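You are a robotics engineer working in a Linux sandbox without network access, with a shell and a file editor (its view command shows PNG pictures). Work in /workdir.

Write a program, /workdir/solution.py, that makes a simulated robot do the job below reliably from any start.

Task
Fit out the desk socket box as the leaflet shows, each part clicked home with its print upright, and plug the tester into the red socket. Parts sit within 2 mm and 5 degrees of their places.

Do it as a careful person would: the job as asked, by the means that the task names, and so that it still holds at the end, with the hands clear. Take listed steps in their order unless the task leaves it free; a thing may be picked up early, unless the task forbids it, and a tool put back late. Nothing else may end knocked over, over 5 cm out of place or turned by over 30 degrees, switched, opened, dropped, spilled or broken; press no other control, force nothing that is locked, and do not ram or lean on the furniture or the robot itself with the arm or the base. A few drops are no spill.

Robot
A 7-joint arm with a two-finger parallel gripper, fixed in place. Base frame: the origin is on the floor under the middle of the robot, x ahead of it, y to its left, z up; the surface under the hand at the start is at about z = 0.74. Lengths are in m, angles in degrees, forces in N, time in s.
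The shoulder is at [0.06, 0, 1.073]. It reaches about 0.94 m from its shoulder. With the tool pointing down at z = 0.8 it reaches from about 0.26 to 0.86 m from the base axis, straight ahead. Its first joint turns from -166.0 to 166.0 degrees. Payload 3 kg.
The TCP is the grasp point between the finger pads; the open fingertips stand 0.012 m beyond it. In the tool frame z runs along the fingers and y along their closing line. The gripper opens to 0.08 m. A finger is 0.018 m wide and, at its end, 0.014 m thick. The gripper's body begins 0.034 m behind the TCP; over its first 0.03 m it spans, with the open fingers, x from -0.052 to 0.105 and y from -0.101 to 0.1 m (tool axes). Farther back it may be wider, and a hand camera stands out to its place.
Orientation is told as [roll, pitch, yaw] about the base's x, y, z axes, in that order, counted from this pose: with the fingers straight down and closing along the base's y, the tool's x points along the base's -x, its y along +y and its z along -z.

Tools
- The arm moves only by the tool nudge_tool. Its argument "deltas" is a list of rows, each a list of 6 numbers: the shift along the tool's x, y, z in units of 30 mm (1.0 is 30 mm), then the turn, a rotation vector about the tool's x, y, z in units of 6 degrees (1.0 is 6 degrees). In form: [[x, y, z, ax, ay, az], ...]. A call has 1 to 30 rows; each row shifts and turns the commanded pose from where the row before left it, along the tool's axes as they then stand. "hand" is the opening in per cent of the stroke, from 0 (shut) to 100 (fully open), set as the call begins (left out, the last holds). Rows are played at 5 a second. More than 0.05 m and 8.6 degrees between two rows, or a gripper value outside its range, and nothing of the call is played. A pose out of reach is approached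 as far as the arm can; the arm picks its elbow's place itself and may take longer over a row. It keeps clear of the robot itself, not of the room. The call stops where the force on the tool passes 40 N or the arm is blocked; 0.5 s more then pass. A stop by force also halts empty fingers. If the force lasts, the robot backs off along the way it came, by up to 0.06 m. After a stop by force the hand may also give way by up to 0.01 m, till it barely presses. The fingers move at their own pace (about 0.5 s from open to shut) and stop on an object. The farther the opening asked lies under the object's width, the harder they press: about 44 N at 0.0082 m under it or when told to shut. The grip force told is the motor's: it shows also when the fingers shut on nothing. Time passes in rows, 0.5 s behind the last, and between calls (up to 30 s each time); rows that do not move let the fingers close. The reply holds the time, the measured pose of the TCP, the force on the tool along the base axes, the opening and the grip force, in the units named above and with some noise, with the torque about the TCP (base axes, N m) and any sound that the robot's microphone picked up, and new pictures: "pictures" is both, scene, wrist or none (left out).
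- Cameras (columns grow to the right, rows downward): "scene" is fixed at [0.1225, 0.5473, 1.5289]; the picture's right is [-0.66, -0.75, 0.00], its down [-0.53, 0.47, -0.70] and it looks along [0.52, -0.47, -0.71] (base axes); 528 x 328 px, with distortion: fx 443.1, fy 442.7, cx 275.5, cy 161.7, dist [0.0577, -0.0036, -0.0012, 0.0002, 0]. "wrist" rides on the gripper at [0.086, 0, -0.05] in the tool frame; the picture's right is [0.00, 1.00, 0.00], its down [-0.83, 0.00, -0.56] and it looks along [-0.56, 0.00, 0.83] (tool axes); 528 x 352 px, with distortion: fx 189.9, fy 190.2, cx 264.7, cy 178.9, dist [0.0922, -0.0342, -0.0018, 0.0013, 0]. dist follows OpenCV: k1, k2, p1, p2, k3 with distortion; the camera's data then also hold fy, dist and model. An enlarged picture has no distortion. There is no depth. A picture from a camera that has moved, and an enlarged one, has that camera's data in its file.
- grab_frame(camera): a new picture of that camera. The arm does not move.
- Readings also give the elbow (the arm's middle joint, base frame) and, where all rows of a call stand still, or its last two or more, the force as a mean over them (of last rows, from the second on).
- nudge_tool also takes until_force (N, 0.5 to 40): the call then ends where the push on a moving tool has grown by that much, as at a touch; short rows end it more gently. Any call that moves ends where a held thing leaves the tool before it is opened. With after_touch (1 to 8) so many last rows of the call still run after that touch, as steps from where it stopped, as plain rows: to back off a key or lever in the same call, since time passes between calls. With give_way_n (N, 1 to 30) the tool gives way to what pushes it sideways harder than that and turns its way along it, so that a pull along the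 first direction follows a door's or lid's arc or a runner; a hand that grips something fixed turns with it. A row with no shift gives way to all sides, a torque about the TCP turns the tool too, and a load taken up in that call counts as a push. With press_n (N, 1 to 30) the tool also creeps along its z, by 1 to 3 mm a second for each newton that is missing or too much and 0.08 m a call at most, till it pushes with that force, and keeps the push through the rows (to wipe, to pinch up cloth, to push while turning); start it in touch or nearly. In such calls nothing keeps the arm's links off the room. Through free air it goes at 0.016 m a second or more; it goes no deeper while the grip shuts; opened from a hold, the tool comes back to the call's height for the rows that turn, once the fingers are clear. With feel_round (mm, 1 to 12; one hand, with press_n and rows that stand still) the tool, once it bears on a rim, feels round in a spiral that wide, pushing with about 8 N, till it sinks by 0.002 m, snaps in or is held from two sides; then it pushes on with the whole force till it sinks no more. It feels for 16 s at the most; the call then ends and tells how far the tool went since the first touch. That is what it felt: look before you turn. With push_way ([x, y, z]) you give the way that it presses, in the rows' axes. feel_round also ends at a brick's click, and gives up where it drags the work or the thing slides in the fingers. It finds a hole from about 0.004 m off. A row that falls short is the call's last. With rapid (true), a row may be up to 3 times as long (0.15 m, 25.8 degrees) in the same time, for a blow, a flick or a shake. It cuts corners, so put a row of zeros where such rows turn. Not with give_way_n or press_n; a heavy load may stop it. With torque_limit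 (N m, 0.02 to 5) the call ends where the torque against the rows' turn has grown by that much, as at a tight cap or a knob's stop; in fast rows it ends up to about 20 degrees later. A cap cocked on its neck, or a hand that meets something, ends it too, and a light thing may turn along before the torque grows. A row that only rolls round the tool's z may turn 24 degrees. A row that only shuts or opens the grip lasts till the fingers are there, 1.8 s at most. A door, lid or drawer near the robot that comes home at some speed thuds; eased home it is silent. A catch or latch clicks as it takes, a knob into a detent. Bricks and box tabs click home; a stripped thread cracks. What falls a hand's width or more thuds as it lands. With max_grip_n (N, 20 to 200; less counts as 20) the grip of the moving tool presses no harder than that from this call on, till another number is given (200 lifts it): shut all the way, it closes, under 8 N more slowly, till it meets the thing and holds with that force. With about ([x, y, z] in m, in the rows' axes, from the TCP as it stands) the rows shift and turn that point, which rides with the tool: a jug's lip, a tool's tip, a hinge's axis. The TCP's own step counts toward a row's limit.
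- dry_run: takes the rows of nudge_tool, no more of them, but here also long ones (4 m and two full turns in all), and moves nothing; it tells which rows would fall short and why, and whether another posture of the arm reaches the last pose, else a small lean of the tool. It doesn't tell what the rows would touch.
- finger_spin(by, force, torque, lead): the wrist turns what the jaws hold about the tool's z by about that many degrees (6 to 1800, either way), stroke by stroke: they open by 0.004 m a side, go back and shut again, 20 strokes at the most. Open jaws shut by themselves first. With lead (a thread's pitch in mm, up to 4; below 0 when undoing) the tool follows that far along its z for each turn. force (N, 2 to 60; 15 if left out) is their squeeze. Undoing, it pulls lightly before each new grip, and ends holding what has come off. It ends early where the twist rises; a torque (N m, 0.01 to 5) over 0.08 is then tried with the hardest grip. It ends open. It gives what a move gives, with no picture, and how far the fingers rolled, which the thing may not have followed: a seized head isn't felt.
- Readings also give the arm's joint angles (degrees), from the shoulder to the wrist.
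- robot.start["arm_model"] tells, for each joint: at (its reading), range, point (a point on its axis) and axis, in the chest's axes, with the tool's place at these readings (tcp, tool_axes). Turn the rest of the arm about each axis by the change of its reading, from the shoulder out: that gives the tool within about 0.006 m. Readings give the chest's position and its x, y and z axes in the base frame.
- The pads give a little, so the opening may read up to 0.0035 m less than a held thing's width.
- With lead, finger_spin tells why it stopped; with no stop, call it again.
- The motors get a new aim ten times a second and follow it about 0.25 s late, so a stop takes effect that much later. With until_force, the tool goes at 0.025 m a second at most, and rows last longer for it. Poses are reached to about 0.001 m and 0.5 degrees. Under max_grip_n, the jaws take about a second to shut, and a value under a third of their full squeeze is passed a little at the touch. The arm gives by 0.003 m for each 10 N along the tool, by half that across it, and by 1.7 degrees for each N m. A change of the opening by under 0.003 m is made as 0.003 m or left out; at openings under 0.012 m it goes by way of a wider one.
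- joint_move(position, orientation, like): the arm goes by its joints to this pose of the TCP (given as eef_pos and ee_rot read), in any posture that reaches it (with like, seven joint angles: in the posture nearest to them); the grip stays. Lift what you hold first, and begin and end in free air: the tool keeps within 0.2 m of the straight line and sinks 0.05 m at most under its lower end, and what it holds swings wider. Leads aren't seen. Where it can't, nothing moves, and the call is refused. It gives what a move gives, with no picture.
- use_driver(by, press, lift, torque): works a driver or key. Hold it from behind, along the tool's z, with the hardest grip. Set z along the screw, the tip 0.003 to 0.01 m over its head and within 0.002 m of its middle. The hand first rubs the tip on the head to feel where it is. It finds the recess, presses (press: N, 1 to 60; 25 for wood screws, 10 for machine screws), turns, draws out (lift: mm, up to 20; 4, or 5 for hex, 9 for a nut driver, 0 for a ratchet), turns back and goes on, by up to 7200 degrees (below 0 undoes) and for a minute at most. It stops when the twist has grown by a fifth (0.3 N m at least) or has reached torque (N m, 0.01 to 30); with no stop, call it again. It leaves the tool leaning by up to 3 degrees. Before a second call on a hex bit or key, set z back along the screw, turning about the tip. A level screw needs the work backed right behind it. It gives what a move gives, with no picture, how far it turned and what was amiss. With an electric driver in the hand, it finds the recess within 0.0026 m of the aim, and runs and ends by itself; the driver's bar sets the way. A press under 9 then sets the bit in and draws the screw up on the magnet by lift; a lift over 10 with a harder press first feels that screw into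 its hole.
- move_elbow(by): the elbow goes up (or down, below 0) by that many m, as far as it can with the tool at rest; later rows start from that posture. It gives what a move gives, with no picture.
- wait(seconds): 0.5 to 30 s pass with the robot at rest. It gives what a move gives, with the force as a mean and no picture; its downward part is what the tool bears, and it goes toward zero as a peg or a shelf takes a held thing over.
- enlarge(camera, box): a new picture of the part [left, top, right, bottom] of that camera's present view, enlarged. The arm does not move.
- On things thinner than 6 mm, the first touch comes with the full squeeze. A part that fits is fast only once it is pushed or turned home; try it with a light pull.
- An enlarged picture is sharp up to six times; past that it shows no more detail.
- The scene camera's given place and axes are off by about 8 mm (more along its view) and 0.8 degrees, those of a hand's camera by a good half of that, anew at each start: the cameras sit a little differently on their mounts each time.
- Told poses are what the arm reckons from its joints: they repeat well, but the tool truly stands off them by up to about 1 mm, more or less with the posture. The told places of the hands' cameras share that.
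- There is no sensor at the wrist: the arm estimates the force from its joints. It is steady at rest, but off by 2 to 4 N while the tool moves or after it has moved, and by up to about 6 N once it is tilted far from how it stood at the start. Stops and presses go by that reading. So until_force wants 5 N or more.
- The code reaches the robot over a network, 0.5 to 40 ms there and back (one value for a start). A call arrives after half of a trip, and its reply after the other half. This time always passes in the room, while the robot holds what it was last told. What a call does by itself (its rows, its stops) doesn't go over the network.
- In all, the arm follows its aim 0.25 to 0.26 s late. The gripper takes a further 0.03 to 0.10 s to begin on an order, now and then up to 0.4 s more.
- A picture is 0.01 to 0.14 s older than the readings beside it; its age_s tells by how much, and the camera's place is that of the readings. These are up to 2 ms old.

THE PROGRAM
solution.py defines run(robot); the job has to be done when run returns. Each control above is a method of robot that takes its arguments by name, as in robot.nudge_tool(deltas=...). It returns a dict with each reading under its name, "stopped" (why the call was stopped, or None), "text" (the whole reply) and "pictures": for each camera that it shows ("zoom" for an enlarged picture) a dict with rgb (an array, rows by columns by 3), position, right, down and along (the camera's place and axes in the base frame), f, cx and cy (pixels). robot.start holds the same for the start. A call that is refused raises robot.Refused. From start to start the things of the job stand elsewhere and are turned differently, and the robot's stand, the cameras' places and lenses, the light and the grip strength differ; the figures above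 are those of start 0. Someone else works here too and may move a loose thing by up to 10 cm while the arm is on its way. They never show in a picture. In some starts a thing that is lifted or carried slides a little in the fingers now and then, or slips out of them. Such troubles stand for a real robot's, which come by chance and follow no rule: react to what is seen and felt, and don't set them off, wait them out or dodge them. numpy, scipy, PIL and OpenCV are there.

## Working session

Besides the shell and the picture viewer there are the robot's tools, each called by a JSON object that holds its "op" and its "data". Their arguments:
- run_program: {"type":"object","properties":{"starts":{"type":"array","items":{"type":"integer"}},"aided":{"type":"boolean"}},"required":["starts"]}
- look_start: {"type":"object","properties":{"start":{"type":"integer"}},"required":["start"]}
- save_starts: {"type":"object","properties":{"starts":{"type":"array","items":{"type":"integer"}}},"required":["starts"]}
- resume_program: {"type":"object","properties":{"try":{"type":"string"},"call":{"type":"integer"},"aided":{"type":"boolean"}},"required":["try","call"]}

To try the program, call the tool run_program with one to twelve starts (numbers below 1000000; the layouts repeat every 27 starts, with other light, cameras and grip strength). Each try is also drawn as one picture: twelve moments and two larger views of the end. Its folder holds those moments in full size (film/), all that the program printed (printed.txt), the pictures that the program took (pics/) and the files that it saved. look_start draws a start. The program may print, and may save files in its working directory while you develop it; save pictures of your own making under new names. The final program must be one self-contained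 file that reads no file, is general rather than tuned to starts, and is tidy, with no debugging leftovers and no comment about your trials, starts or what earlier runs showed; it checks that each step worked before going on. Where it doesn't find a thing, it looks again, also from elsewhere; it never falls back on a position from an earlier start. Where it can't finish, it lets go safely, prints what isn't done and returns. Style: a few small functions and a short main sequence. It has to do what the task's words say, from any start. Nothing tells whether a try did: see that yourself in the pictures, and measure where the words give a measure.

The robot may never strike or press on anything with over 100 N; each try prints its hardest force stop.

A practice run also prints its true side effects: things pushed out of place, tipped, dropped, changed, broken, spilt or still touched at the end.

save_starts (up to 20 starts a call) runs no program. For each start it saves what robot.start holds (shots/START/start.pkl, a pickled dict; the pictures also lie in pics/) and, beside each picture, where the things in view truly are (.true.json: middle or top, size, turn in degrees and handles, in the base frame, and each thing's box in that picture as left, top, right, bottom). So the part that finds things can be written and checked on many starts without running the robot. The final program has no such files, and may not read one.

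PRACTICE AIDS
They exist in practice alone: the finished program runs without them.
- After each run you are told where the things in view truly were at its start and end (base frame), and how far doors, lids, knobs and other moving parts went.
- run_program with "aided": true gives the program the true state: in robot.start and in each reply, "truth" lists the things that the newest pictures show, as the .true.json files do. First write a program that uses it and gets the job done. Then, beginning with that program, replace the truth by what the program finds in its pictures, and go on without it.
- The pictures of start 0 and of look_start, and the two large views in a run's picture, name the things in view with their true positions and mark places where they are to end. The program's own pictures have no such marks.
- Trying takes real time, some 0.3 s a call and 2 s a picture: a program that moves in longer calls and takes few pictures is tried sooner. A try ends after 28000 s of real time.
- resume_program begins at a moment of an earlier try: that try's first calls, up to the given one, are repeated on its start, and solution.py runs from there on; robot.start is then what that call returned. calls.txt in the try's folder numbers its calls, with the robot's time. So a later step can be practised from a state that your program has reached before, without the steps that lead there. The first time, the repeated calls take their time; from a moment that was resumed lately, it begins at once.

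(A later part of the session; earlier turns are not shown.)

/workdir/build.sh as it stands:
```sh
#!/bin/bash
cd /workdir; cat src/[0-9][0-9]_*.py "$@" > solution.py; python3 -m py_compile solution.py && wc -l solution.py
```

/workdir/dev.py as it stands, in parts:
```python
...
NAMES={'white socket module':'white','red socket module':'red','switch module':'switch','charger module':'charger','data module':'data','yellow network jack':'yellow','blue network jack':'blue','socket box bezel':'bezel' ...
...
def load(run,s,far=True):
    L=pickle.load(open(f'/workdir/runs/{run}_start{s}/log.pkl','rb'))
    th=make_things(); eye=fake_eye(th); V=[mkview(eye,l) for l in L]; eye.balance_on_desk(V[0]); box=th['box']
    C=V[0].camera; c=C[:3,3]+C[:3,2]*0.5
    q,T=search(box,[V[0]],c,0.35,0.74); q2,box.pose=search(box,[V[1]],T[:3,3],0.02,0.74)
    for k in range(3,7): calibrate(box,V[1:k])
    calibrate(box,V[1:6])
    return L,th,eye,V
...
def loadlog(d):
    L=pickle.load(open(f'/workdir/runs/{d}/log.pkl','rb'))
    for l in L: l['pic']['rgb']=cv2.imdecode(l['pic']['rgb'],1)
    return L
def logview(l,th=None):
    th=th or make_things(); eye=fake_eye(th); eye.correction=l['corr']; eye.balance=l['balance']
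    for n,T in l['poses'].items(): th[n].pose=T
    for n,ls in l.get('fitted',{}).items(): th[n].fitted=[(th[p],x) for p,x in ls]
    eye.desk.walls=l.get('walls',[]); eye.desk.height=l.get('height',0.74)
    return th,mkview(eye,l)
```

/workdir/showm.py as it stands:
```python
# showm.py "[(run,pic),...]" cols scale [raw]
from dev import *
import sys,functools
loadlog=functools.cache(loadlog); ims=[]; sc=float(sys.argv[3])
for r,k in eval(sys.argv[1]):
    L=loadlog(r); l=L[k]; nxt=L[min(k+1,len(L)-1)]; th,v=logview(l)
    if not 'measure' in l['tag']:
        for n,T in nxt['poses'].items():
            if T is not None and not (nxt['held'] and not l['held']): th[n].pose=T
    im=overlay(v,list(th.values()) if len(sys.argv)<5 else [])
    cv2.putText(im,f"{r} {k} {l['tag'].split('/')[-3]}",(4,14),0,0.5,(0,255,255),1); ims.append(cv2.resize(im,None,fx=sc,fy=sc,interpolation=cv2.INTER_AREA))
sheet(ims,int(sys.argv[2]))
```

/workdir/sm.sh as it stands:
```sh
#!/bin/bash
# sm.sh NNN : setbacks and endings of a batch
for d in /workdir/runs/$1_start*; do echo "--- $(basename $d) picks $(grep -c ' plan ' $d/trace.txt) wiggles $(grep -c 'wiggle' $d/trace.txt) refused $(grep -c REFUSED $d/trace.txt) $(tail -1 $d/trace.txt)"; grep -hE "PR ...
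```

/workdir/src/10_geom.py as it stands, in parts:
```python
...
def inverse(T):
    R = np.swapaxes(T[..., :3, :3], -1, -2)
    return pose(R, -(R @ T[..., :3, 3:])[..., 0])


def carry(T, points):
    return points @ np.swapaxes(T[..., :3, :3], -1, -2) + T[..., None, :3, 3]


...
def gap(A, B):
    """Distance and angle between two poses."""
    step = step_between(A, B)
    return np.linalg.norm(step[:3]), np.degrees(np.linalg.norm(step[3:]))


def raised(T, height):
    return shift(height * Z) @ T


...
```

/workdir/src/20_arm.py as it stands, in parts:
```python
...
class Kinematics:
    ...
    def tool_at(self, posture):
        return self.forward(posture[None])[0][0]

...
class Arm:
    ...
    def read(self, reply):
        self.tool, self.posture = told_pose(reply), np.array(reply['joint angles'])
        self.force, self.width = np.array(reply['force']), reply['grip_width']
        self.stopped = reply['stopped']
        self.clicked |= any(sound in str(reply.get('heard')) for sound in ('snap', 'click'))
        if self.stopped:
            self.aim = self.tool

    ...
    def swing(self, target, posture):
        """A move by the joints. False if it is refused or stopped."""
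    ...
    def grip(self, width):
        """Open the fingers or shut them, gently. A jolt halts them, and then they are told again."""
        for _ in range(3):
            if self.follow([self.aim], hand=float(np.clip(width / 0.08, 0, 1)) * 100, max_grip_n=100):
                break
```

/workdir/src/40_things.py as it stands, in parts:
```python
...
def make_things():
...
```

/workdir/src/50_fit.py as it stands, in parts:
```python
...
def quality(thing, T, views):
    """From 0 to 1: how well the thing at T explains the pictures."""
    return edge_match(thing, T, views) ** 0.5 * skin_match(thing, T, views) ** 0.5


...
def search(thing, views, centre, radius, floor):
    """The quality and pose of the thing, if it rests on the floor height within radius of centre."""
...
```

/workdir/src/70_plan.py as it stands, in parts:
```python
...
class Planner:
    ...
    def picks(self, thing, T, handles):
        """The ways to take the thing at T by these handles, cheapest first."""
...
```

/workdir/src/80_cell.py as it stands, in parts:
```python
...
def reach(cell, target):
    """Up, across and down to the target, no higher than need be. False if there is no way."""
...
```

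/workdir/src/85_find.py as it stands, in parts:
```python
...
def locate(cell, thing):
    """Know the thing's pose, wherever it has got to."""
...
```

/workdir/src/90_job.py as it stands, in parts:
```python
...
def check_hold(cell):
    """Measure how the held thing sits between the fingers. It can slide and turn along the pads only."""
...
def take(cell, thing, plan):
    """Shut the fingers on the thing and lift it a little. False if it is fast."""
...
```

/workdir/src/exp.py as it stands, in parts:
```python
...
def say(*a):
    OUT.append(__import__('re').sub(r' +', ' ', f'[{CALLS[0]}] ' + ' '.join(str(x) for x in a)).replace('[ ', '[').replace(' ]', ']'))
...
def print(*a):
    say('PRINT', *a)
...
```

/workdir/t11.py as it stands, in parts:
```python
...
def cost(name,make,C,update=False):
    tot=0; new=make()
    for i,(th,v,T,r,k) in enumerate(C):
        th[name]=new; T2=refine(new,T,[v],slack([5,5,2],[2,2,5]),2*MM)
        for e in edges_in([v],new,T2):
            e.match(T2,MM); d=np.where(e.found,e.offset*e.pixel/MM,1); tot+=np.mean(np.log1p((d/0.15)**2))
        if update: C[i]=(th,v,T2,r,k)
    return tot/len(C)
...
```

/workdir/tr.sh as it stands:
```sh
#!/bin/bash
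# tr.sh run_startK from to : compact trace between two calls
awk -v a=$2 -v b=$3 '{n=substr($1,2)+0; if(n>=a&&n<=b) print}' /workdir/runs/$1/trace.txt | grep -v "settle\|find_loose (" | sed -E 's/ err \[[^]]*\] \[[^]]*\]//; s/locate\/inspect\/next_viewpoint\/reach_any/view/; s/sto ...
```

```bash
cd /workdir; echo forced $(grep -h "PRINT DROP" runs/027_*/trace.txt | wc -l) real $(grep -h "PRINT.*left the tool" runs/027_*/trace.txt | wc -l); ./sm.sh 027 60 | sed -E 's/\[[0-9]+\] DROP [a-z]+ //g; s/\[[0-9]+\] held thing left tool //g' | cut -c1-700
```

```text
forced 85 real 16
--- 027_start58 picks 30 wiggles 0 refused 0 [890] real 1090 cpu 126
[890] All parts are home, and tester is plugged in. 
--- 027_start63 picks 33 wiggles 0 refused 0 [968] real 1135 cpu 123
[246] charger did not come up with hand. [526] yellow is other way round. [968] All parts are home, and tester is plugged in. 
--- 027_start64 picks 27 wiggles 1 refused 0 [799] real 1070 cpu 129
[799] All parts are home, and tester is plugged in. 
--- 027_start65 picks 33 wiggles 4 refused 45 [1051] real 1300 cpu 184
[591] blue did not come up with hand. [779] bezel is not where it seemed to be. [785] bezel is not where it seemed to be. [805] bezel is no longer where it was. [1006] tester did not come up with hand. [1051] All parts are home, and tester is plugged in. 
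--- 027_start66 picks 26 wiggles 1 refused 0 [777] real 927 cpu 110
[777] All parts are home, and tester is plugged in. 
--- 027_start67 picks 29 wiggles 3 refused 0 [866] real 1078 cpu 127
[866] All parts are home, and tester is plugged in. 
--- 027_start68 picks 19 wiggles 0 refused 4 [764] real 1053 cpu 169
[180] data did not come up with hand. [593] blue is no longer where it was. [593] blue is not to be seen. [611] blue is not where it seemed to be. [643] blue is not to be seen. [659] blue is not where it seemed to be. [672] blue is not where it seemed to be. [705] blue is not where it seemed to be. [705] blue is not to be seen. [721] blue is not where it seemed to be. [734] blue is not where it seemed to be. [760] blue is not to be seen. [763] a step of leaflet cannot be finished. [764] Not fitted: blue, bezel, tester. 
--- 027_start69 picks 23 wiggles 3 refused 0 [1185] real 2156 cpu 733
[152] white did not come up with hand. [268] white did not click. [286] white is stuck. [713] white is not where it seemed to be. [728] white is not where it seemed to be. [743] white is not where it seemed to be. [753] white is not where it seemed to be. [757] white is not where it seemed to be. [765] white is not where it seemed to be. [772] white is not where it seemed to be. [789] white is not where it seemed to be. [795] white is not where it seemed to be. [810] white is not where it seemed to be. [825] white is not where it seemed to be. [833] white is no longer where it was. [833] white is not to be seen. [853] white is not where it seemed to be. [870] white is not where it seemed to 
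--- 027_start70 picks 26 wiggles 0 refused 0 [767] real 930 cpu 121
[435] fingers met something on way to blue. [448] fingers met something on way to blue. [767] All parts are home, and tester is plugged in. 
--- 027_start71 picks 32 wiggles 0 refused 0 [971] real 1124 cpu 133
[971] All parts are home, and tester is plugged in. 
--- 027_start72 picks 29 wiggles 8 refused 4 [860] real 1078 cpu 123
[170] red did not come up with hand. [414] fingers missed switch. [860] All parts are home, and tester is plugged in. 
--- 027_start73 picks 25 wiggles 3 refused 0 [766] real 974 cpu 111
[431] bezel is not where it was. [766] All parts are home, and tester is plugged in. 
```

```bash
cd /workdir; grep -n "PRINT" runs/027_start68/trace.txt | head -12 | cut -c1-120; ./tr.sh 027_start68 536 575 170 | grep -v " pic "
```

```text
82:[65] PRINT DROP white socket
85:[67] PRINT Setback: dropped.
116:[92] PRINT DROP white socket
119:[94] PRINT Setback: dropped.
225:[180] PRINT Setback: the data module did not come up with the hand.
259:[207] PRINT DROP data module
262:[209] PRINT Setback: dropped.
330:[263] PRINT DROP charger
333:[265] PRINT Setback: dropped.
475:[380] PRINT DROP yellow jack
478:[382] PRINT Setback: dropped.
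578:[463] PRINT DROP blue jack
[536] measure blue: d[-0.1 -0.3 0.1] tilt 90.2/90 yaw 147.7/147.0 z 0.748 q0.83 moved [0.6 1.5 0.2]
[541] take/sink/follow t746 [504.4 247.2 757.8] F [-0.7 -2.5 0.7] w32.0/0 
[542] take/grip/follow t746 [504.3 247.1 757.8] F [-0.4 -3.1 0.8] w13.8/43 
[543] take/sink/follow t748 [504.2 247.7 788.1] F [0.7 -2. -0.9] w13.8/43 
[544] set_down/line_up/line_up/travel/straight/follow t749 [504. 248. 831.] F [-0.7 -1.9 0.7] w13.8/43 
[544] REFUSED joint_move [30. 19. 4. 135. 102. 10. -124.] [0.504 0.248 0.831] {'position': array([0.629, 0.314, 0.837]), 'orientation': array([-0.003, 60.001, -104.53]), 
[545] set_down/line_up/line_up/travel/straight/follow t750 [504. 247.1 856.1] F [-0.7 -2.2 0.9] w13.8/42 
[545] REFUSED joint_move [29. 15. 5. 138. 94. 10. -115.] [0.504 0.247 0.856] {'position': array([0.629, 0.314, 0.862]), 'orientation': array([-0.003, 60.001, -104.53]), '
[546] set_down/line_up/line_up/travel/straight/follow t751 [504. 247.8 886.6] F [1. -1.4 -1.1] w13.8/43 
[546] REFUSED joint_move [30. 10. 4. 141. 83. 11. -104.] [0.504 0.248 0.887] {'position': array([0.629, 0.314, 0.892]), 'orientation': array([-0.003, 60.001, -104.53]), '
[547] set_down/line_up/line_up/travel/straight/follow t752 [503.4 247.8 926.3] F [0.5 -1.9 -0.5] w13.8/43 
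[547] REFUSED joint_move [30. 3. 3. 144. 69. 12. -90.] [0.503 0.248 0.926] {'position': array([0.629, 0.314, 0.932]), 'orientation': array([-0.003, 60.001, -104.53]), 'li
[548] set_down/line_up/line_up/travel/straight/follow t753 [503.6 247. 976.] F [0.1 -1.9 -0.3] w13.8/43 
[549] set_down/line_up/line_up/travel/swing t754 [510.7 251. 977.4] F [-0.5 -1.4 1.3] w0.0/34 thud the held thing left the tool; the commanded pose is now the 
[549] PRINT Setback: the arm was stopped: the held thing left the tool; the commanded pose is now the measured one.
[550] recover/grip/follow t755 [511. 251. 977.7] F [-0.3 -1.5 1.2] w0.0/33 thud, thud, thud 
[551] recover/let_go/follow t756 [511. 251. 977.7] F [-0.3 -1.5 1.1] w0.0/33 
[552] recover/let_go/grip/follow t756 [511.4 251.5 978.2] F [-0.2 -1.7 1.2] w10.0/0 
[553] recover/let_go/follow t758 [513.6 249.5 1017.9] F [-0.7 -1. -0.2] w10.0/0 
[554] locate/guesses/hunt/look_round/reach_any/reach/swing t760 [526.6 262.7 987.] F [-1.7 1.3 0.4] w10.0/0 
[556] locate/guesses/hunt/look_round/reach_any/reach/swing t763 [557. 205.5 978.1] F [-2. 1.2 -0.1] w10.0/0 
[558] locate/guesses/hunt/look_round/reach_any/reach/swing t769 [492.9 320. 977.7] F [0.7 -1.5 0.4] w10.0/0 
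[559] tumbled blue:None q0.00
[559] hunt blue:None
[560] locate/guesses/hunt/look_round/reach_any/reach/swing t774 [519.1 259.8 987.6] F [-1.5 1.3 -0.5] w10.0/0 
[562] locate/guesses/hunt/look_round/reach_any/reach/swing t777 [549.7 202.8 978.8] F [-0.8 1.5 -0.4] w10.0/0 
[564] locate/guesses/hunt/look_round/reach_any/reach/swing t783 [485.5 316.2 978.3] F [-0.2 -1.1 0.3] w10.0/0 
[565] tumbled blue:None q0.00
[565] hunt blue:None
[566] locate/guesses/survey/overview/reach_any/reach/swing t787 [259.8 595. 1164.9] F [-0.5 -0.5 -0.1] w10.0/0 
[568] locate/guesses/survey/overview/reach_any/reach/swing t789 [415.9 532.6 1181.] F [-2.1 0.8 -0.3] w10.0/0 
[570] locate/guesses/survey/overview/reach_any/reach/swing t791 [559.9 389.7 1181.8] F [-1.5 0.2 0.] w10.0/0 
[571] find_loose blue:None
[572] locate/guesses/survey/overview/reach_any/reach/swing t794 [565. 262.3 1184.1] F [-0.6 0.6 -0.7] w10.0/0 
[574] locate/guesses/survey/overview/reach_any/reach/swing t795 [638.9 384. 1165.8] F [-3.4 -0.2 -0.8] w10.0/0 
```

```bash
cd /workdir; ./tr.sh 027_start69 240 300 170 | grep -v " view/"; grep -c "plan white" runs/027_start69/trace.txt
```

```text
[240] line_up/line_up/travel/swing t379 [618.3 -33.9 863.4] F [1.2 -1.3 -0.9] w44.7/35 
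[241] line_up/line_up/travel/swing t380 [641.3 56.9 863.3] F [1. 0.8 1.4] w44.4/34 
[242] line_up/line_up/travel/swing t382 [572.8 87.8 864.5] F [1.4 -1.2 1.5] w44.4/34 
[243] line_up/line_up/travel/swing t383 [664. 147.6 859.8] F [1.8 -0.6 1.6] w44.4/35 
[244] line_up/line_up/travel/straight/follow t384 [663.6 147.3 836.4] F [3.2 0.5 1.8] w44.4/34 
[245] pic 64 check_hold
[245] check_hold white: d[-0.3 0.6 5.8] tilt 1.2/2 yaw 90.3/90.0 z 0.807 grip [-0.9 0.3 23.7] q0.68
[250] line_up/line_up/sink/follow t389 [664. 146.3 821.3] F [4.7 2.1 -1.4] w44.4/34 the force on the tool changed by as much a
[251] line_up/line_up/feel_way_in/wiggle/follow t394 [664.6 146.6 820.] F [5.5 5.5 4.7] w44.4/34 
[252] line_up/line_up/feel_way_in/wiggle/follow t400 [664.7 146.7 819.8] F [3.8 5.7 4.5] w44.4/34 
[253] line_up/line_up/feel_way_in/wiggle/follow t405 [664.8 146.8 819.2] F [1.1 4.5 5.9] w44.4/34 
[254] line_up/line_up/travel/straight/follow t406 [665.8 144.3 860.3] F [3.7 1.1 -1.3] w44.4/34 
[255] line_up/line_up/travel/swing t407 [663.8 145.8 859.6] F [2.1 -1.1 -0.7] w44.4/34 
[256] line_up/line_up/travel/straight/follow t408 [663.7 145.5 836.5] F [1. -0.5 1.] w44.4/35 
[257] pic 65 check_hold
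[257] check_hold white: d[-0.4 0.6 0.9] tilt 1.0/5 yaw 90.2/90.0 z 0.806 grip [-2.5 -0.3 29.5] q0.66
[261] line_up/line_up/sink/follow t412 [663.9 144.7 824.4] F [1.5 1. 2.] w44.4/34 
[262] push_home/sink/follow t415 [664.8 144.7 822.4] F [2.4 1.3 0.4] w44.4/35 the force on the tool changed by as much 
[263] push_home/follow t416 [664.7 144.7 822.3] F [4.6 3.8 0.2] w44.4/35 
[264] push_home/sink/follow t419 [664.7 144.7 822.1] F [1.7 2. 3.6] w44.4/35 the force on the tool changed by as much 
[265] push_home/follow t420 [664.6 144.8 822.] F [4.9 4.1 0.8] w44.4/35 
[266] push_home/let_go/follow t420 [664.6 144.8 822.] F [5.1 4.4 0.8] w44.4/34 
[267] push_home/let_go/grip/follow t421 [664.2 144.4 821.3] F [3. 1.3 0.2] w54.6/0 
[268] push_home/let_go/follow t422 [663.8 143.9 861.3] F [1.3 1. 0.5] w54.6/0 
[268] PRINT Setback: the white socket did not click.
[269] recover/let_go/follow t423 [663.3 143.3 860.8] F [1.9 0. 1.2] w54.6/0 
[270] recover/let_go/grip/follow t424 [663.3 143.3 860.8] F [1.9 0.1 1.2] w64.5/0 
[271] recover/let_go/follow t426 [662.7 143.8 900.7] F [3.9 -1.6 1.1] w64.5/0 
[273] pic 66 recheck
[274] pic 67 inspect
[276] pic 68 inspect
[276] tumbled white: d[-1.7 -0.8 0.] tilt 5.6/5 yaw 90.3/90.0 z 0.793 q0.92
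[276] inspect white: d[-1.7 -0.8 0.] tilt 5.6/5 yaw 90.3/90.0 z 0.793 q0.90
[276] plan white socket cost 1.6 grip [0. 0. 24.] span 45 skew 0 tilts -16 -10 goal [0.664 0.147 0.773]
[277] travel/swing t441 [663.9 147.2 836.5] F [-0.3 2. 0.6] w64.5/0 
[278] pic 69 check_place
[278] measure box:[664.1 94.2 759.8] q0.62 moved [0. 0.4 0.1]
[279] take/grip/follow t442 [663.8 147.3 836.4] F [-0.1 2.1 0.3] w64.5/0 
[280] take/travel/swing t443 [663. 144.2 866.8] F [3. 0.3 -0.7] w64.5/0 
[281] pic 70 check_place
[281] measure white: d[-1.3 -0.9 -0.3] tilt 5.6/5 yaw 90.3/90.0 z 0.793 q0.88 moved [0.4 -0.1 -0.3]
[284] take/sink/follow t447 [664. 143.5 816.] F [3.5 -0.9 0.9] w64.5/0 
[285] take/grip/follow t448 [664.2 143.8 816.4] F [5.1 2.8 2.5] w44.7/35 
[286] take/sink/follow t449 [664.1 143.9 816.2] F [4.7 3.7 1.6] w44.7/35 the force on the tool changed by as much a
[286] PRINT Setback: the white socket is stuck.
[287] recover/grip/follow t450 [664.1 143.9 816.2] F [4.7 3.8 1.6] w44.7/34 
[288] recover/let_go/follow t451 [664.6 143.7 817.1] F [5.6 3.8 0.6] w44.7/35 
[289] recover/let_go/grip/follow t452 [663.2 143.4 816.8] F [3.6 0.1 1.9] w54.6/0 
[290] recover/let_go/follow t453 [662.9 143.5 856.4] F [3. 1.6 0.1] w54.6/0 
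[290] ==== fit data
[292] pic 71 recheck
[293] pic 72 inspect
[293] inspect data: d[-1.2 -0.3 -0.] tilt 0.0/0 yaw 164.7/164.0 z 0.761 q0.90
[293] plan data module cost 0.9 grip [0. 0. 24.] span 45 skew 0 tilts 10 10 goal [0.664 0.011 0.773]
[294] travel/swing t460 [664.7 10.7 837.1] F [1.1 -2.5 2.8] w54.6/0 
[295] pic 73 check_place
[295] measure box:[663.3 95. 759.9] q0.71 moved [-0.8 0.8 0.1]
[296] take/grip/follow t461 [664.5 10.7 837.] F [0.7 -2.3 2.8] w62.7/0 
[297] take/travel/swing t463 [423.6 -79.4 835.3] F [2.8 -0.1 0.1] w62.7/0 
[298] pic 74 check_place
[298] measure data: d[-1.1 -0.4 -0.2] tilt 0.1/0 yaw 164.6/164.0 z 0.761 q0.88 moved [0.1 -0.1 -0.2]
8
```

```bash
cd /workdir; grep -H REFUSED runs/027_start*/trace.txt | sed -E "s/array//g; s/runs.027_start//; s/.trace.txt//; s/REFUSED joint_move//; s/'position': //; s/'orientation': //; s/'like': //; s/ it found no way.*//; s/\.[0-9]{2,3}(,|\])/\1/7g" | awk 'NR%4==1' | cut -c1-200; grep -n "63 N\|6[0-9]\.[0-9] N" runs/027_start65/trace.txt | head -3 | cut -c1-250; grep -n "force on the tool" runs/027_start65/trace.txt | grep -v "changed by" | cut -c1-220
```

```text
65:[779]  [110. 26. -31. 100. 4. 60. 104.] [0.167 0.634 0.98] {([-0.121, 0.365, 1.014]), ([0., 0., 20.]), ([110.705, -20.165, 5, 148, 2, 51, 94.5])}
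65:[779]  [110. 26. -31. 100. 4. 60. 104.] [0.167 0.634 0.98] {([-0.121, 0.365, 1.014]), ([0., 0., 20.]), ([110.705, -20.165, 5, 148, 2, 51, 94.5])}
65:[779]  [110. 26. -31. 100. 4. 60. 104.] [0.167 0.634 0.98] {([-0.117, 0.358, 1.014]), ([0., 0., 40.]), ([108.485, -21.803, 7, 150, 3, 51, 73.5])}
65:[779]  [110. 26. -31. 100. 4. 60. 104.] [0.167 0.634 0.98] {([-0.111, 0.352, 1.014]), ([0., 0., 60.]), ([107.145, -23.306, 8, 151.59 , 4, 51, 52.5])}
65:[779]  [110. 26. -31. 100. 4. 60. 104.] [0.167 0.634 0.98] {([-0.103, 0.349, 1.014]), ([0., 0., 80.]), ([106.319, -24.468, 8, 152, 4, 51, 31.5])}
65:[785]  [102. 16. -10. 112. -8. 56. 113.] [0.057 0.595 0.979] {([-0.186, 0.344, 1.026]), ([0., 0., 40.]), ([105.803, -19.384, 19, 145, 7, 53, 79.5])}
65:[785]  [102. 16. -10. 112. -8. 56. 113.] [0.057 0.595 0.979] {([-0.186, 0.344, 1.026]), ([0., 0., 40.]), ([105.803, -19.384, 19, 145, 7, 53, 79.5])}
65:[785]  [102. 16. -10. 112. -8. 56. 113.] [0.057 0.595 0.979] {([-0.19 , 0.351, 1.026]), ([0., 0., 20.]), ([107.772, -17.618, 17.375, 143, 6, 53, 100.5])}
65:[785]  [102. 16. -10. 112. -8. 56. 113.] [0.057 0.595 0.979] {([-0.18 , 0.338, 1.026]), ([0., 0., 60.]), ([104.842, -21.017, 20.137, 146, 8, 53, 58.5])}
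65:[785]  [102. 16. -10. 112. -8. 56. 113.] [0.057 0.595 0.979] {([-0.172, 0.335, 1.026]), ([0., 0., 80.]), ([112.539, -21.485, 11, 147, 5, 53, 40.5])}
65:[803]  [112. 27. -31. 99. 5. 60. 104.] [0.145 0.642 0.98] {([-0.117, 0.337, 1.001]), ([-0., -14., 80.]), ([112.729, -29.168, 7, 161, -8, 36, 46.5])}
65:[803]  [112. 27. -31. 99. 5. 60. 104.] [0.145 0.642 0.98] {([-0.117, 0.337, 1.001]), ([-0., -14., 80.]), ([112.729, -29.168, 7, 161, -8, 36, 46.5])}
68:[547]  [30. 3. 3. 144. 69. 12. -90.] [0.503 0.248 0.926] {([0.629, 0.314, 0.932]), ([-0.003, 60.001, -104]), ([18, 22, 3, 117, 95, 43, 46.5])}
72:[91]  [42. 2. -9. 145. 58. 8. -69.] [0.522 0.246 0.952] {([0.671, 0.202, 0.936]), ([-0.035, 59.986, -74]), ([-2, 34, 7, 97, 56, 75, 49.5])}
1330:[1046] push_home/sink/follow t1528 [370.1 645.4 831.5] err [0. 0. 20.2] [0.21 -0.21 -0.] F [-2.8 -5.7 3.9] w37.1/36 snap stopped in row 14: the force on the tool passed its limit at
```

```bash
cd /workdir; grep -H REFUSED runs/02[0167]_start*/trace.txt runs/01[89]_start*/trace.txt | grep -v start65 | python3 -c "
import sys,re,pickle
out=[]
for l in sys.stdin:
    n=lambda s:[float(x) for x in re.findall(r'-?\d+\.?\d*',s)]
    b=re.findall(r'\[([^\]]*)\]',l)
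    if len(b)>=6: out.append((n(b[1]),n(b[5])))
u=[]
import numpy as np
for a,b in out:
    if all(np.abs(np.r_[a,b]-np.r_[c,d]).max()>12 for c,d in u): u.append((a,b))
for a,b in u: print(np.round(a),np.round(b))
pickle.dump(u,open('tmp/refused.pkl','wb'))
"
cat > src/x8.py <<'E'
def do_step(cell, names):
    k, arm = cell.kinematics, cell.arm
    for a, b in pickle.load(open('/workdir/tmp/refused.pkl', 'rb')):
        a, b = np.array(a), np.array(b)
        A, B = raised(k.tool_at(a), 0.0), raised(k.tool_at(b), 0.0)
        if not reach(cell, raised(A, 0.1)) or not arm.swing(A, a): say('PRINT noway'); continue
        say('PRINT at', (arm.posture - a).round(), 'whole', arm.swing(B, b), (arm.posture - b).round())
        if abs(arm.posture - a).max() < 15:
            res = []
            for s in np.linspace(0, 1, 7)[1:]:
                q = a + s * (b - a); ok = arm.swing(k.tool_at(q), q); res.append((ok, int(abs(arm.posture - q).max())))
            say('PRINT   parts', res, 'end', (arm.posture - b).round())
    raise SystemExit
E
./build.sh src/exp.py src/x8.py
```

```text
[ 64.  22. -24. 132. 125. -21. -71.] [-24.  24. -11. 123.  72.  72.  34.]
[ 55.  14. -17. 129. 132. -28. -82.] [  1.  -2.  -2. 134.  -0.  48.  68.]
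[ 55.  14. -17. 129. 132. -28. -82.] [ 25.  -2.  -4. 134.  -0.  48.  38.]
[ -72.   11.   54.  153.   74.   18. -131.] [-36.  39.   2. 103.  45.  84.  32.]
[  22.   66.    1.   52.  -26.   38. -132.] [ 52.  32.  -3. 104.  26.  67.  34.]
[  45.   25.    6.  125.   96.    2. -105.] [30. 58. 11. 72. 61. 62. 58.]
[ 46.  20.   5. 130.  80.   3. -89.] [38. 54. -1. 74. 69. 68. 58.]
[-10.   8. -11. 152. 102.  38.  29.] [ -34.   34.   -1.  104.   38.   75. -146.]
[  39.   42.    9.   90.  -13.   79. -187.] [29. 58. 13. 74. 60. 61. 58.]
[  39.   34.    9.   89.  -11.   87. -189.] [36. 48.  0. 77. 67. 68. 62.]
[  30.   19.    4.  135.  102.   10. -124.] [  9.  36.  14. 113.  99.  40.  34.]
[  30.   10.    4.  141.   83.   11. -104.] [ -4.  31.  28. 116.  92.  34.  40.]
[ 30.   3.   3. 144.  69.  12. -90.] [ 19.  23.   3. 118.  96.  44.  46.]
[  41.   17.   -6.  134.  103.    7. -112.] [-2. 45.  8. 95. 57. 71. 44.]
[ 41.   8.  -6. 140.  79.   7. -88.] [-1. 39.  6. 97. 58. 74. 46.]
[ 42.   2.  -9. 145.  58.   8. -69.] [-2. 35.  7. 98. 57. 75. 50.]
1852 solution.py
```

{"op": "run_program", "data": {"starts": [56], "aided": true}}

```text
start 56: the program ran to its end; ended at 205 s after 70 calls; force stops 0; side effects: none; picture: runs/028_start56/film.png
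truly, at the start (base frame, m): white socket module middle [0.87, 0.31, 0.761], turned 172.0 degrees; red socket module middle [0.536, 0.191, 0.761], turned -126.0 degrees; switch module middle [0.507, 0.285, 0.751], turned -9.0 degrees; charger module middle [0.397, 0.267, 0.751], turned -25.0 degrees; data module middle [0.5, 0.06, 0.761], turned -145.0 degrees; yellow network jack middle [0.605, -0.132, 0.747], turned -127.0 degrees; blue network jack middle [0.716, -0.257, 0.747], turned 15.0 degrees; socket box bezel middle [0.758, 0.249, 0.746], turned -95.0 degrees; socket tester middle [0.788, -0.209, 0.757], turned 0.0 degrees
truly, at the end (base frame, m): white socket module middle [0.87, 0.31, 0.761], turned 172.0 degrees; red socket module middle [0.534, 0.192, 0.761], turned -127.0 degrees; switch module middle [0.507, 0.285, 0.751], turned -9.0 degrees; charger module middle [0.397, 0.267, 0.751], turned -25.0 degrees; data module middle [0.5, 0.06, 0.761], turned -145.0 degrees; yellow network jack middle [0.605, -0.132, 0.747], turned -127.0 degrees; blue network jack middle [0.716, -0.257, 0.747], turned 15.0 degrees; socket box bezel middle [0.758, 0.249, 0.746], turned -95.0 degrees; socket tester middle [0.788, -0.209, 0.757], turned 0.0 degrees; leaflet middle [1.01, 0.058, 0.873], turned -91.0 degrees
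```

```bash
cd /workdir; grep -h "PRINT" runs/028_start56/trace.txt | cut -c1-200
```

```text
[20] PRINT at [2. 0. -2. 0. 0. 0. 0.] whole True [0. -0. 0. 0. -0. -0. 0.]
[23] PRINT at [-5. -0. 6. 0. -3. -1. 2.] whole True [2. -0. -2. 0. 0. -0. -0.]
[26] PRINT at [-4. -0. 4. 1. -3. -0. 3.] whole True [0. -0. -0. 0. -0. -0. 0.]
[29] PRINT at [3. -1. -3. -0. 1. 1. -0.] whole True [-0. 0. 0. 0. -0. -0. 0.]
[33] PRINT at [0. 0. 0. -0. 0. 0. -0.] whole True [-0. -0. 1. 0. -0. -0. 0.]
[36] PRINT at [0. 0. 0. -0. 2. -0. -2.] whole True [-0. 0. 0. 0. 0. -0. -0.]
[39] PRINT at [-3. 0. 3. 0. -0. -1. -0.] whole True [-1. 0. 2. -0. -2. -1. 0.]
[45] PRINT at [0. 0. -0. 0. 0. 0. -0.] whole True [-1. -0. 1. 0. -0. -0. 0.]
[48] PRINT at [1. 0. -1. -0. 1. 0. -0.] whole True [-0. -0. 0. 0. -0. -0. -0.]
[51] PRINT at [-3. 0. 3. -0. -2. 0. 1.] whole True [-1. 0. 1. -0. -1. -0. 0.]
[54] PRINT at [0. -0. -0. 0. 1. -0. -0.] whole True [1. -0. -1. 0. 0. 0. 0.]
[58] PRINT at [-4. 0. 4. -0. -0. -0. -0.] whole True [1. -0. -1. 0. 0. 1. 0.]
[61] PRINT at [2. 0. -2. -0. 1. 0. -1.] whole True [-2. 0. 2. 0. -0. -1. -0.]
[64] PRINT at [-0. 0. 0. 0. -0. -0. 0.] whole True [0. -0. -1. 0. 0. 0. -0.]
[67] PRINT at [-4. 0. 3. -0. 0. 0. -1.] whole True [-0. 0. 0. 0. -0. -0. 0.]
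[70] PRINT at [-4. -0. 4. 0. -0. 0. 0.] whole True [-0. -0. 0. 0. 0. -0. 0.]
```

```bash
cd /workdir; for f in runs/02[0167]_start*/trace.txt runs/01[89]_start*/trace.txt; do awk -v f=$f '/ w[0-9.]+\//{match($0,/ w[0-9.]+\/[0-9]+/); w=substr($0,RSTART,RLENGTH)} /REFUSED/{print f, w}' $f; done | sed 's/runs.//; s/.trace.txt//' | uniq -c
```

```text
      8 021_start27 
      2 021_start28 
      1 021_start29 
      2 021_start33 
      1 021_start35 
      3 026_start29  w44.9/36
      3 026_start56  w45.1/44
      1 026_start60  w15.8/40
      2 026_start60  w15.8/41
      1 026_start62  w16.0/34
     45 027_start65  w10.0/0
      1 027_start68  w13.8/43
      1 027_start68  w13.8/42
      2 027_start68  w13.8/43
      4 027_start72  w44.8/29
```

```bash
cd /workdir; cat > src/x8.py <<'E'
def do_step(cell, names):
    k, arm = cell.kinematics, cell.arm
    th = cell.things['red']; locate(cell, th); p = cell.planner.picks(th, th.pose, [th.handle])[0]
    take(cell, th, p._replace(grip=p.grip[p.cost.argmin()]))
    for a, b in pickle.load(open('/workdir/tmp/refused.pkl', 'rb')):
        a, b = np.array(a), np.array(b)
        if k.tool_at(a)[0, 3] > 0.8: continue
        A, B = k.tool_at(a), k.tool_at(b)
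        if not reach(cell, raised(A, 0.06)) or not arm.swing(A, a): say('PRINT noway'); continue
        say('PRINT at', a, b, 'whole', arm.swing(B, b), 'rot %.0f' % gap(A, B)[1], arm.width)
        if abs(arm.posture - a).max() < 15:
            for n in (2, 4, 8):
                res = []
                for s in np.linspace(0, 1, n + 1)[1:]:
                    q = a + s * (b - a); res.append(arm.swing(k.tool_at(q), q))
                    if not res[0]: break
                say('PRINT   parts', res, 'end', (arm.posture - b).round())
                if res[0]: break
    raise SystemExit
E
./build.sh src/exp.py src/x8.py
```

```text
1858 solution.py
```

{"op": "run_program", "data": {"starts": [62], "aided": true}}

```text
start 62: the program ran to its end; ended at 180 s after 133 calls; force stops 0; side effects: sb red is still touched; picture: runs/029_start62/film.png
truly, at the start (base frame, m): white socket module middle [0.501, 0.273, 0.761], turned -152.0 degrees; red socket module middle [0.596, 0.438, 0.761], turned 168.0 degrees; switch module middle [0.628, 0.284, 0.751], turned 26.0 degrees; charger module middle [0.734, 0.176, 0.751], turned -12.0 degrees; data module middle [0.635, -0.116, 0.761], turned -125.0 degrees; yellow network jack middle [0.478, -0.098, 0.747], turned 36.0 degrees; blue network jack middle [0.826, 0.183, 0.747], turned 144.0 degrees; socket box bezel middle [0.479, 0.095, 0.746], turned 147.0 degrees; socket tester middle [0.742, -0.15, 0.757], turned 154.0 degrees
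truly, at the end (base frame, m): white socket module middle [0.501, 0.288, 0.761], turned -137.0 degrees; red socket module middle [0.633, 0.329, 0.991], turned -14.0 degrees; switch module middle [0.628, 0.284, 0.751], turned 26.0 degrees; charger module middle [0.734, 0.176, 0.751], turned -12.0 degrees; data module middle [0.635, -0.116, 0.761], turned -125.0 degrees; yellow network jack middle [0.478, -0.098, 0.747], turned 36.0 degrees; blue network jack middle [0.826, 0.183, 0.747], turned 144.0 degrees; socket box bezel middle [0.479, 0.095, 0.746], turned 147.0 degrees; socket tester middle [0.742, -0.15, 0.757], turned 154.0 degrees; leaflet middle [0.991, 0.165, 0.873], turned -94.0 degrees
```

```bash
cd /workdir; grep -h "PRINT" runs/029_start62/trace.txt | cut -c1-200
```

```text
[32] PRINT noway
[33] PRINT noway
[34] PRINT noway
[36] PRINT at [-72. 11. 54. 153. 74. 18. -131.] [-36.185 38.896 2.466 103.027 45.028 83.797 31.5] whole False rot 145 0.0448
[38] PRINT parts [True, True] end [-0. -0. 0. 0. -0. -0. -0.]
[42] PRINT at [45. 25. 6. 125. 96. 2. -105.] [30.228 57.879 10.588 72.438 60.893 62.382 58.5] whole False rot 138 0.0448
[42] PRINT parts [False] end [15. -33. -5. 52. 37. -60. -165.]
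[46] PRINT parts [True, True, True, True] end [-0. -0. 0. 0. -0. -0. -0.]
[49] PRINT at [46. 20. 5. 130. 80. 3. -89.] [37.647 53.571 -0.965 73.815 69.23 68.07 58.5] whole False rot 138 0.0448
[49] PRINT parts [False] end [6. -33. 8. 56. 11. -65. -148.]
[53] PRINT parts [True, True, True, True] end [-2. 0. 2. -0. -2. -1. 0.]
[56] PRINT at [-10. 8. -11. 152. 102. 38. 29.] [-33.787 34.237 -0.839 104.045 37.785 74.957 -145.5] whole False rot 142 0.0448
[58] PRINT parts [True, True] end [-1. 0. 1. -0. -1. -0. 1.]
[60] PRINT at [39. 42. 9. 90. -13. 79. -187.] [28.623 57.648 12.791 73.616 59.624 60.794 58.5] whole False rot 105 0.0448
[62] PRINT parts [True, True] end [0. 0. -1. -0. 1. 1. -0.]
[67] PRINT noway
[71] PRINT at [30. 19. 4. 135. 102. 10. -124.] [8.545 35.609 14.15 113.427 99.428 39.97 34.5] whole False rot 168 0.0448
[73] PRINT parts [True, True] end [-0. -0. 0. -0. -0. -0. -0.]
[81] PRINT at [30. 10. 4. 141. 83. 11. -104.] [-3.869 30.804 28.254 116.174 92.004 34.296 40.5] whole False rot 167 0.0448
[83] PRINT parts [True, True] end [0. -0. -0. 0. 0. 0. -0.]
[87] PRINT at [30. 3. 3. 144. 69. 12. -90.] [18.534 22.798 3.378 117.863 95.715 43.676 46.5] whole False rot 168 0.0448
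[89] PRINT parts [True, True] end [-0. 0. 0. -0. -0. 0. -0.]
[91] PRINT noway
[91] PRINT noway
[91] PRINT noway
```

```bash
cd /workdir; grep -E "white" runs/027_start69/trace.txt | awk '{n=substr($1,2)+0; if(n>=225&&n<=760) print}' | grep -v "locate\|view/" | sed -E 's/ \([0-9.]+s\)$//' | cut -c1-150 | head -40; python3 showm.py "[('027_start69',k) for k in (64,65,67)]" 3 0.95
```

```text
[226] inspect white: d[-0.9 -1.2 -0.6] tilt 0.1/0 yaw -149.4/-150.0 z 0.787 q0.89
[226] plan white socket cost 1.2 grip [0. 0. 24.] span 45 skew 0 tilts 20 20 goal [0.664 0.148 0.773]
[231] measure white: d[-0.7 -0.6 -0.3] tilt 0.0/0 yaw -149.6/-150.0 z 0.787 q0.88 moved [0.2 0.5 0.3]
[245] check_hold white: d[-0.3 0.6 5.8] tilt 1.2/2 yaw 90.3/90.0 z 0.807 grip [-0.9 0.3 23.7] q0.68
[257] check_hold white: d[-0.4 0.6 0.9] tilt 1.0/5 yaw 90.2/90.0 z 0.806 grip [-2.5 -0.3 29.5] q0.66
[268] PRINT Setback: the white socket did not click.
[276] tumbled white: d[-1.7 -0.8 0.] tilt 5.6/5 yaw 90.3/90.0 z 0.793 q0.92
[276] inspect white: d[-1.7 -0.8 0.] tilt 5.6/5 yaw 90.3/90.0 z 0.793 q0.90
[276] plan white socket cost 1.6 grip [0. 0. 24.] span 45 skew 0 tilts -16 -10 goal [0.664 0.147 0.773]
[281] measure white: d[-1.3 -0.9 -0.3] tilt 5.6/5 yaw 90.3/90.0 z 0.793 q0.88 moved [0.4 -0.1 -0.3]
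[286] PRINT Setback: the white socket is stuck.
[702] ==== fit white
[707] tumbled white: d[-5.3 -1.8 29.3] tilt 164.4/0 yaw 180.0/90.0 z 0.774 q0.55
[709] tumbled white: d[-1.5 2.7 20.2] tilt 147.1/0 yaw 90.4/90.0 z 0.774 q0.50
[711] tumbled white: d[2. 1.2 17.8] tilt 139.7/0 yaw 179.3/90.0 z 0.774 q0.49
[713] tumbled white: d[-5.7 -1.6 18.9] tilt 142.8/0 yaw 90.5/90.0 z 0.774 q0.49
[713] PRINT Setback: the white socket is not where it seemed to be.
[719] tumbled white: d[-3.6 -0.4 23.3] tilt 118.8/0 yaw 83.4/90.0 z 0.774 q0.58
[719] hunt white: d[-3.6 -0.4 23.3] tilt 118.8/0 yaw 83.4/90.0 z 0.774
[724] tumbled white: d[-6.2 1.1 22.1] tilt 171.6/0 yaw -89.3/90.0 z 0.774 q0.58
[726] tumbled white: d[-2.7 -4.4 25.1] tilt 159.4/0 yaw -91.0/90.0 z 0.774 q0.51
[728] tumbled white: d[-2.9 -1.2 19.9] tilt 135.7/0 yaw 89.4/90.0 z 0.774 q0.50
[728] PRINT Setback: the white socket is not where it seemed to be.
[734] tumbled white: d[-3.4 -0.3 22.9] tilt 119.1/0 yaw -1.3/90.0 z 0.774 q0.57
[734] hunt white: d[-3.4 -0.3 22.9] tilt 119.1/0 yaw -1.3/90.0 z 0.774
[739] tumbled white: d[-6.4 1.3 22.5] tilt 170.6/0 yaw -0.0/90.0 z 0.774 q0.59
[741] tumbled white: d[-6.2 1.2 23.8] tilt 167.5/0 yaw -89.0/90.0 z 0.774 q0.54
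[743] tumbled white: d[-2.6 1.2 25.8] tilt 167.5/0 yaw 91.3/90.0 z 0.774 q0.50
[743] PRINT Setback: the white socket is not where it seemed to be.
[749] find_loose white:None
[753] tumbled white: d[415.7 -395.5 23.3] tilt 115.0/0 yaw 122.8/90.0 z 0.774 q0.60
[753] hunt white: d[415.7 -395.5 23.3] tilt 115.0/0 yaw 122.8/90.0 z 0.774
[753] PRINT Setback: the white socket is not where it seemed to be.
[757] tumbled white: d[400.6 -392.8 30.1] tilt 110.4/0 yaw 0.1/90.0 z 0.774 q0.60
[757] hunt white: d[400.6 -392.8 30.1] tilt 110.4/0 yaw 0.1/90.0 z 0.774
[757] PRINT Setback: the white socket is not where it seemed to be.
```

View /workdir/tmp/m.png

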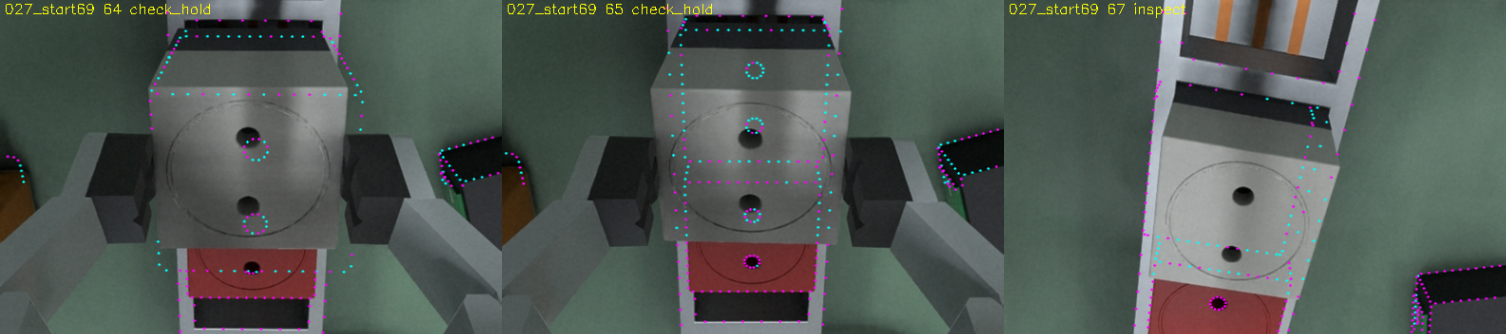

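```bash
cd /workdir; cat t25.py; grep -h "check_hold" runs/02[67]_start*/trace.txt | grep -v " pic " | python3 -c "
import sys,re,numpy as np,collections
R=collections.defaultdict(list)
for l in sys.stdin:
    m=re.search(r'check_hold (\w+): d\[([^\]]*)\] tilt ([\d.]+)/(\d+) .* q([\d.]+)',l)
    if m: R[m[1]].append((*map(float,m[2].split()),float(m[3])-float(m[4]),float(m[5]),float(m[4])))
for n,a in R.items():
    a=np.array(a); print(n,len(a),'q',np.percentile(a[:,4],[0,10,50]).round(2),'|dz|',np.percentile(abs(a[:,2]),[50,90,100]).round(1),'|dtilt|',np.percentile(abs(a[:,3]),[50,90,100]).round(1),'n tilted',(np.minimum(a[:,5]%90,90-a[:,5]%90)>2).sum())
"
```

```text
# show check_hold pictures by call number: t25.py "[(run,call)]"
from dev import *
import sys
ims=[]
for run,call in eval(sys.argv[1]):
    L=loadlog(run); k=[i for i,l in enumerate(L) if l['call']==call][0]; l=L[k]; th,v=logview(l); t=[x for x in th.values() if x.name==l['held']][0]
    g=[x['grip'] for x in L[k+1:k+2]][0]; T=l['tool']@inverse(g) if L[k+1]['held'] else t.pose
    axes=l['tool'][:3,:3]; T=refine(t,slide(t,T,[v],8*MM,axes.T[::2]),[v],slack([5,0.5,5],[0.5,1,0.5],axes)); t.pose=T
    print(run,call,'edge %.2f skin %.2f'%(edge_match(t,T,[v]),skin_match(t,T,[v])))
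    ims.append(cv2.resize(overlay(v,[t]),None,fx=0.7,fy=0.7,interpolation=cv2.INTER_AREA))
sheet(ims,3)
white 37 q [0.66 0.78 0.84] |dz| [0.5 1.2 5.8] |dtilt| [0.4 0.6 4. ] n tilted 1
data 27 q [0.79 0.82 0.84] |dz| [0.5 1.3 1.7] |dtilt| [0.4 0.7 1. ] n tilted 0
charger 59 q [0.77 0.8  0.83] |dz| [0.4 1.2 2.3] |dtilt| [0.4 0.8 3.5] n tilted 1
switch 61 q [0.61 0.64 0.82] |dz| [0.9 1.8 2.6] |dtilt| [0.4 0.8 3.5] n tilted 5
red 33 q [0.73 0.76 0.84] |dz| [0.7 1.4 1.7] |dtilt| [0.5 0.9 1.9] n tilted 0
yellow 54 q [0.5  0.52 0.74] |dz| [0.6 1.9 2.5] |dtilt| [0.3 0.8 2.6] n tilted 1
blue 46 q [0.6  0.66 0.79] |dz| [0.8 1.5 1.8] |dtilt| [0.5 0.8 2.5] n tilted 1
bezel 29 q [0.64 0.64 0.75] |dz| [0.7 1.1 1.5] |dtilt| [0.3 0.5 0.9] n tilted 1
tester 50 q [0.58 0.62 0.7 ] |dz| [0.6 1.3 9.6] |dtilt| [0.4 0.9 3.7] n tilted 1
```

```bash
cd /workdir; cat > t36.py <<'E'
# collect check_hold cases
from dev import *
import sys,multiprocessing as mp
def one(run):
    try: L=loadlog(run)
    except Exception: return []
    out=[]
    for k,l in enumerate(L):
        if 'check_hold' in l['tag'] and l['truth']:
            th=make_things(); name=[n for n,t in th.items() if t.name==l['held']][0]
            tr=[x for x in l['truth'] if NAMES.get(x['name'])==name]
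            if tr: out.append((run,k,name,l,tr[0]))
    return out
R=sum(mp.Pool(2).map(one,sys.argv[1:],1),[]); print(len(R)); pickle.dump(R,open('tmp/holds.pkl','wb'))
E
python3 t36.py $(cd runs; ls -d 018_* 019_* 020_* 021_* 026_* 027_*)
cat > t37.py <<'E'
# check_hold benchmark
from dev import *
import sys,multiprocessing as mp
R=pickle.load(open('tmp/holds.pkl','rb'))
exec(open('tmp/variant.py').read())
def one(k):
    run,pic,name,l,tr=R[k]; th,v=logview(l); t=th[name]
    cell=types.SimpleNamespace(held=t,grip=l['grip'],arm=types.SimpleNamespace(tool=l['tool']),eye=types.SimpleNamespace(look=lambda p:v))
    T0=l['tool']@inverse(l['grip']); t0=time.process_time()
    try: check_hold(cell)
    except Setback as e: return (run,pic,name,None,str(e))
    T=t.pose; mid=lambda T:carry(T,((t.corners.min(0)+t.corners.max(0))/2)[None])[0]; tilt=lambda T:np.degrees(np.arccos(np.clip(T[2,2],-1,1)))
    return (run,pic,name,(mid(T)-tr['centre'])*1000,tilt(T)-tr['tilt'],quality(t,T,[v]),(mid(T0)-tr['centre'])*1000,tilt(T0)-tr['tilt'],gap(T0,T)[1],time.process_time()-t0)
if __name__=='__main__':
    O=mp.Pool(2).map(one,range(len(R)),20); pickle.dump(O,open('tmp/t37.pkl','wb'))
    ok=[o for o in O if o[3] is not None]
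    for o in O:
        if o[3] is None: print(o[0],o[1],o[4])
        elif np.linalg.norm(o[3])>3.2 or abs(o[4])>2.2: print(o[0],o[1],o[2],o[3].round(1),'dt %.1f q%.2f'%o[4:6],'prior',o[6].round(1),'%.1f turned %.1f'%o[7:9])
    print(len(ok),'slid',sum(np.linalg.norm(o[6])>3.2 or abs(o[7])>2.2 for o in ok),'d',np.percentile([np.linalg.norm(o[3]) for o in ok],[50,90,99]).round(2),'tilt',np.percentile([abs(o[4]) for o in ok],[50,90,99]).round(2),'cpu %.2f'%np.mean([o[9] for o in ok]))
E
echo > tmp/variant.py; export OMP_NUM_THREADS=1 OPENBLAS_NUM_THREADS=1; time python3 t37.py
```

```text
820
020_start14 75 the switch is the other way round
020_start14 146 tester [-1.3  2.8  0.8] dt 2.9 q0.55 prior [ 0.6 -0.8  1.8] 3.0 turned 0.5
020_start15 110 the yellow jack is the other way round
020_start15 132 the blue jack is the other way round
020_start15 173 bezel [-0.8  1.6 -2.2] dt -179.3 q0.67 prior [-0.5 -1.   3. ] -179.9 turned 1.0
020_start15 178 bezel [-1.8  0.6 -0.2] dt -179.6 q0.63 prior [-0.2 -0.5  0.4] -179.8 turned 0.3
020_start15 179 bezel [-0.7 -0.5  2.8] dt -174.7 q0.53 prior [-1.1  0.5  0.3] -176.0 turned 1.4
020_start15 180 bezel [-1.8  0.  -2.1] dt -174.5 q0.52 prior [-1.5 -0.5  2.7] -174.8 turned 0.4
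020_start15 186 bezel [-0.4 -2.6  4.6] dt -179.5 q0.49 prior [-0.6  0.6  6. ] -179.7 turned 0.5
020_start15 191 bezel [-0.6 -0.3 -0.6] dt -179.8 q0.70 prior [ 0.  -1.  -0.5] -179.8 turned 0.5
020_start16 96 yellow [ 1.  -0.8 -2. ] dt -3.6 q0.68 prior [-1.1 -1.2 -0.2] -4.3 turned 0.7
020_start16 115 the blue jack is the other way round
020_start16 160 bezel [ 0.  -1.8 -0.6] dt -179.5 q0.80 prior [-0.5  0.  -1. ] -179.8 turned 0.4
020_start16 165 bezel [-0.1 -1.6 -1.2] dt -179.7 q0.59 prior [-0.3 -0.8 -2. ] -179.9 turned 0.3
020_start18 39 data [-1.2 -0.6 -1.3] dt -5.7 q0.61 prior [-2.1 -0.4 -1.8] -6.6 turned 1.7
020_start19 185 bezel [-1.6 -0.5 -0.6] dt -179.8 q0.79 prior [ 0.7  0.4 -0.9] -179.8 turned 0.4
020_start19 190 bezel [-0.8  0.3 -0.4] dt -179.7 q0.79 prior [ 0.4  0.1 -0.3] -179.9 turned 0.3
021_start28 56 charger [-0.9  0.9 -0.6] dt -2.8 q0.81 prior [-0.1  0.4  3.5] -3.7 turned 1.2
021_start32 99 the tester is the other way round
021_start42 54 charger [ 0.7 -3.3 -1.7] dt -1.3 q0.75 prior [ 0.5 -0.2  4.6] -1.8 turned 0.5
026_start56 81 blue [ 0.6 -0.8 -0.2] dt -2.5 q0.76 prior [ 1.  -2.8  0.1] -2.8 turned 0.4
026_start61 42 charger [ 1.7  0.5 -0. ] dt -3.5 q0.81 prior [ 2.9 -0.   1.6] -3.8 turned 0.6
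027_start63 69 charger [-3.6  3.1  2.3] dt 0.3 q0.79 prior [0.6 0.2 1.7] 0.2 turned 0.5
027_start63 114 the yellow jack is the other way round
027_start66 87 yellow [ 0.2 -1.5  0.3] dt -2.6 q0.54 prior [ 0.1 -1.9  0.3] -2.9 turned 0.3
027_start67 109 switch [0.8 1.1 0.8] dt 3.3 q0.78 prior [0.3 1.  2.3] 5.3 turned 2.0
027_start67 119 switch [ 0.2 -1.6 -1.9] dt -3.5 q0.65 prior [-0.6 -1.8 -1.7] -3.5 turned 0.4
027_start68 80 switch [ 0.1 -1.9 -2.6] dt 0.6 q0.80 prior [ 0.7 -1.9  3.9] -0.8 turned 1.5
027_start69 64 white [-0.3  0.6  5.8] dt -0.8 q0.68 prior [-0.4 -0.6  5.3] -1.8 turned 1.0
027_start69 65 white [-0.4  0.6  0.9] dt -4.0 q0.66 prior [ 0.1 -0.6  6.8] -4.8 turned 0.9
027_start72 167 tester [ 3.6 -4.2  9.6] dt 0.0 q0.58 prior [ 0.1 -0.1 14. ] -0.9 turned 1.0
027_start72 168 tester [-0.3  1.9  1.2] dt -3.7 q0.73 prior [ 2.1 -1.9  9. ] -3.8 turned 0.5
814 slid 84 d [1.45 2.26 3.15] tilt [  0.4    0.81 174.69] cpu 0.05
real	0m47.322s
user	1m30.313s
sys	0m1.751s
```

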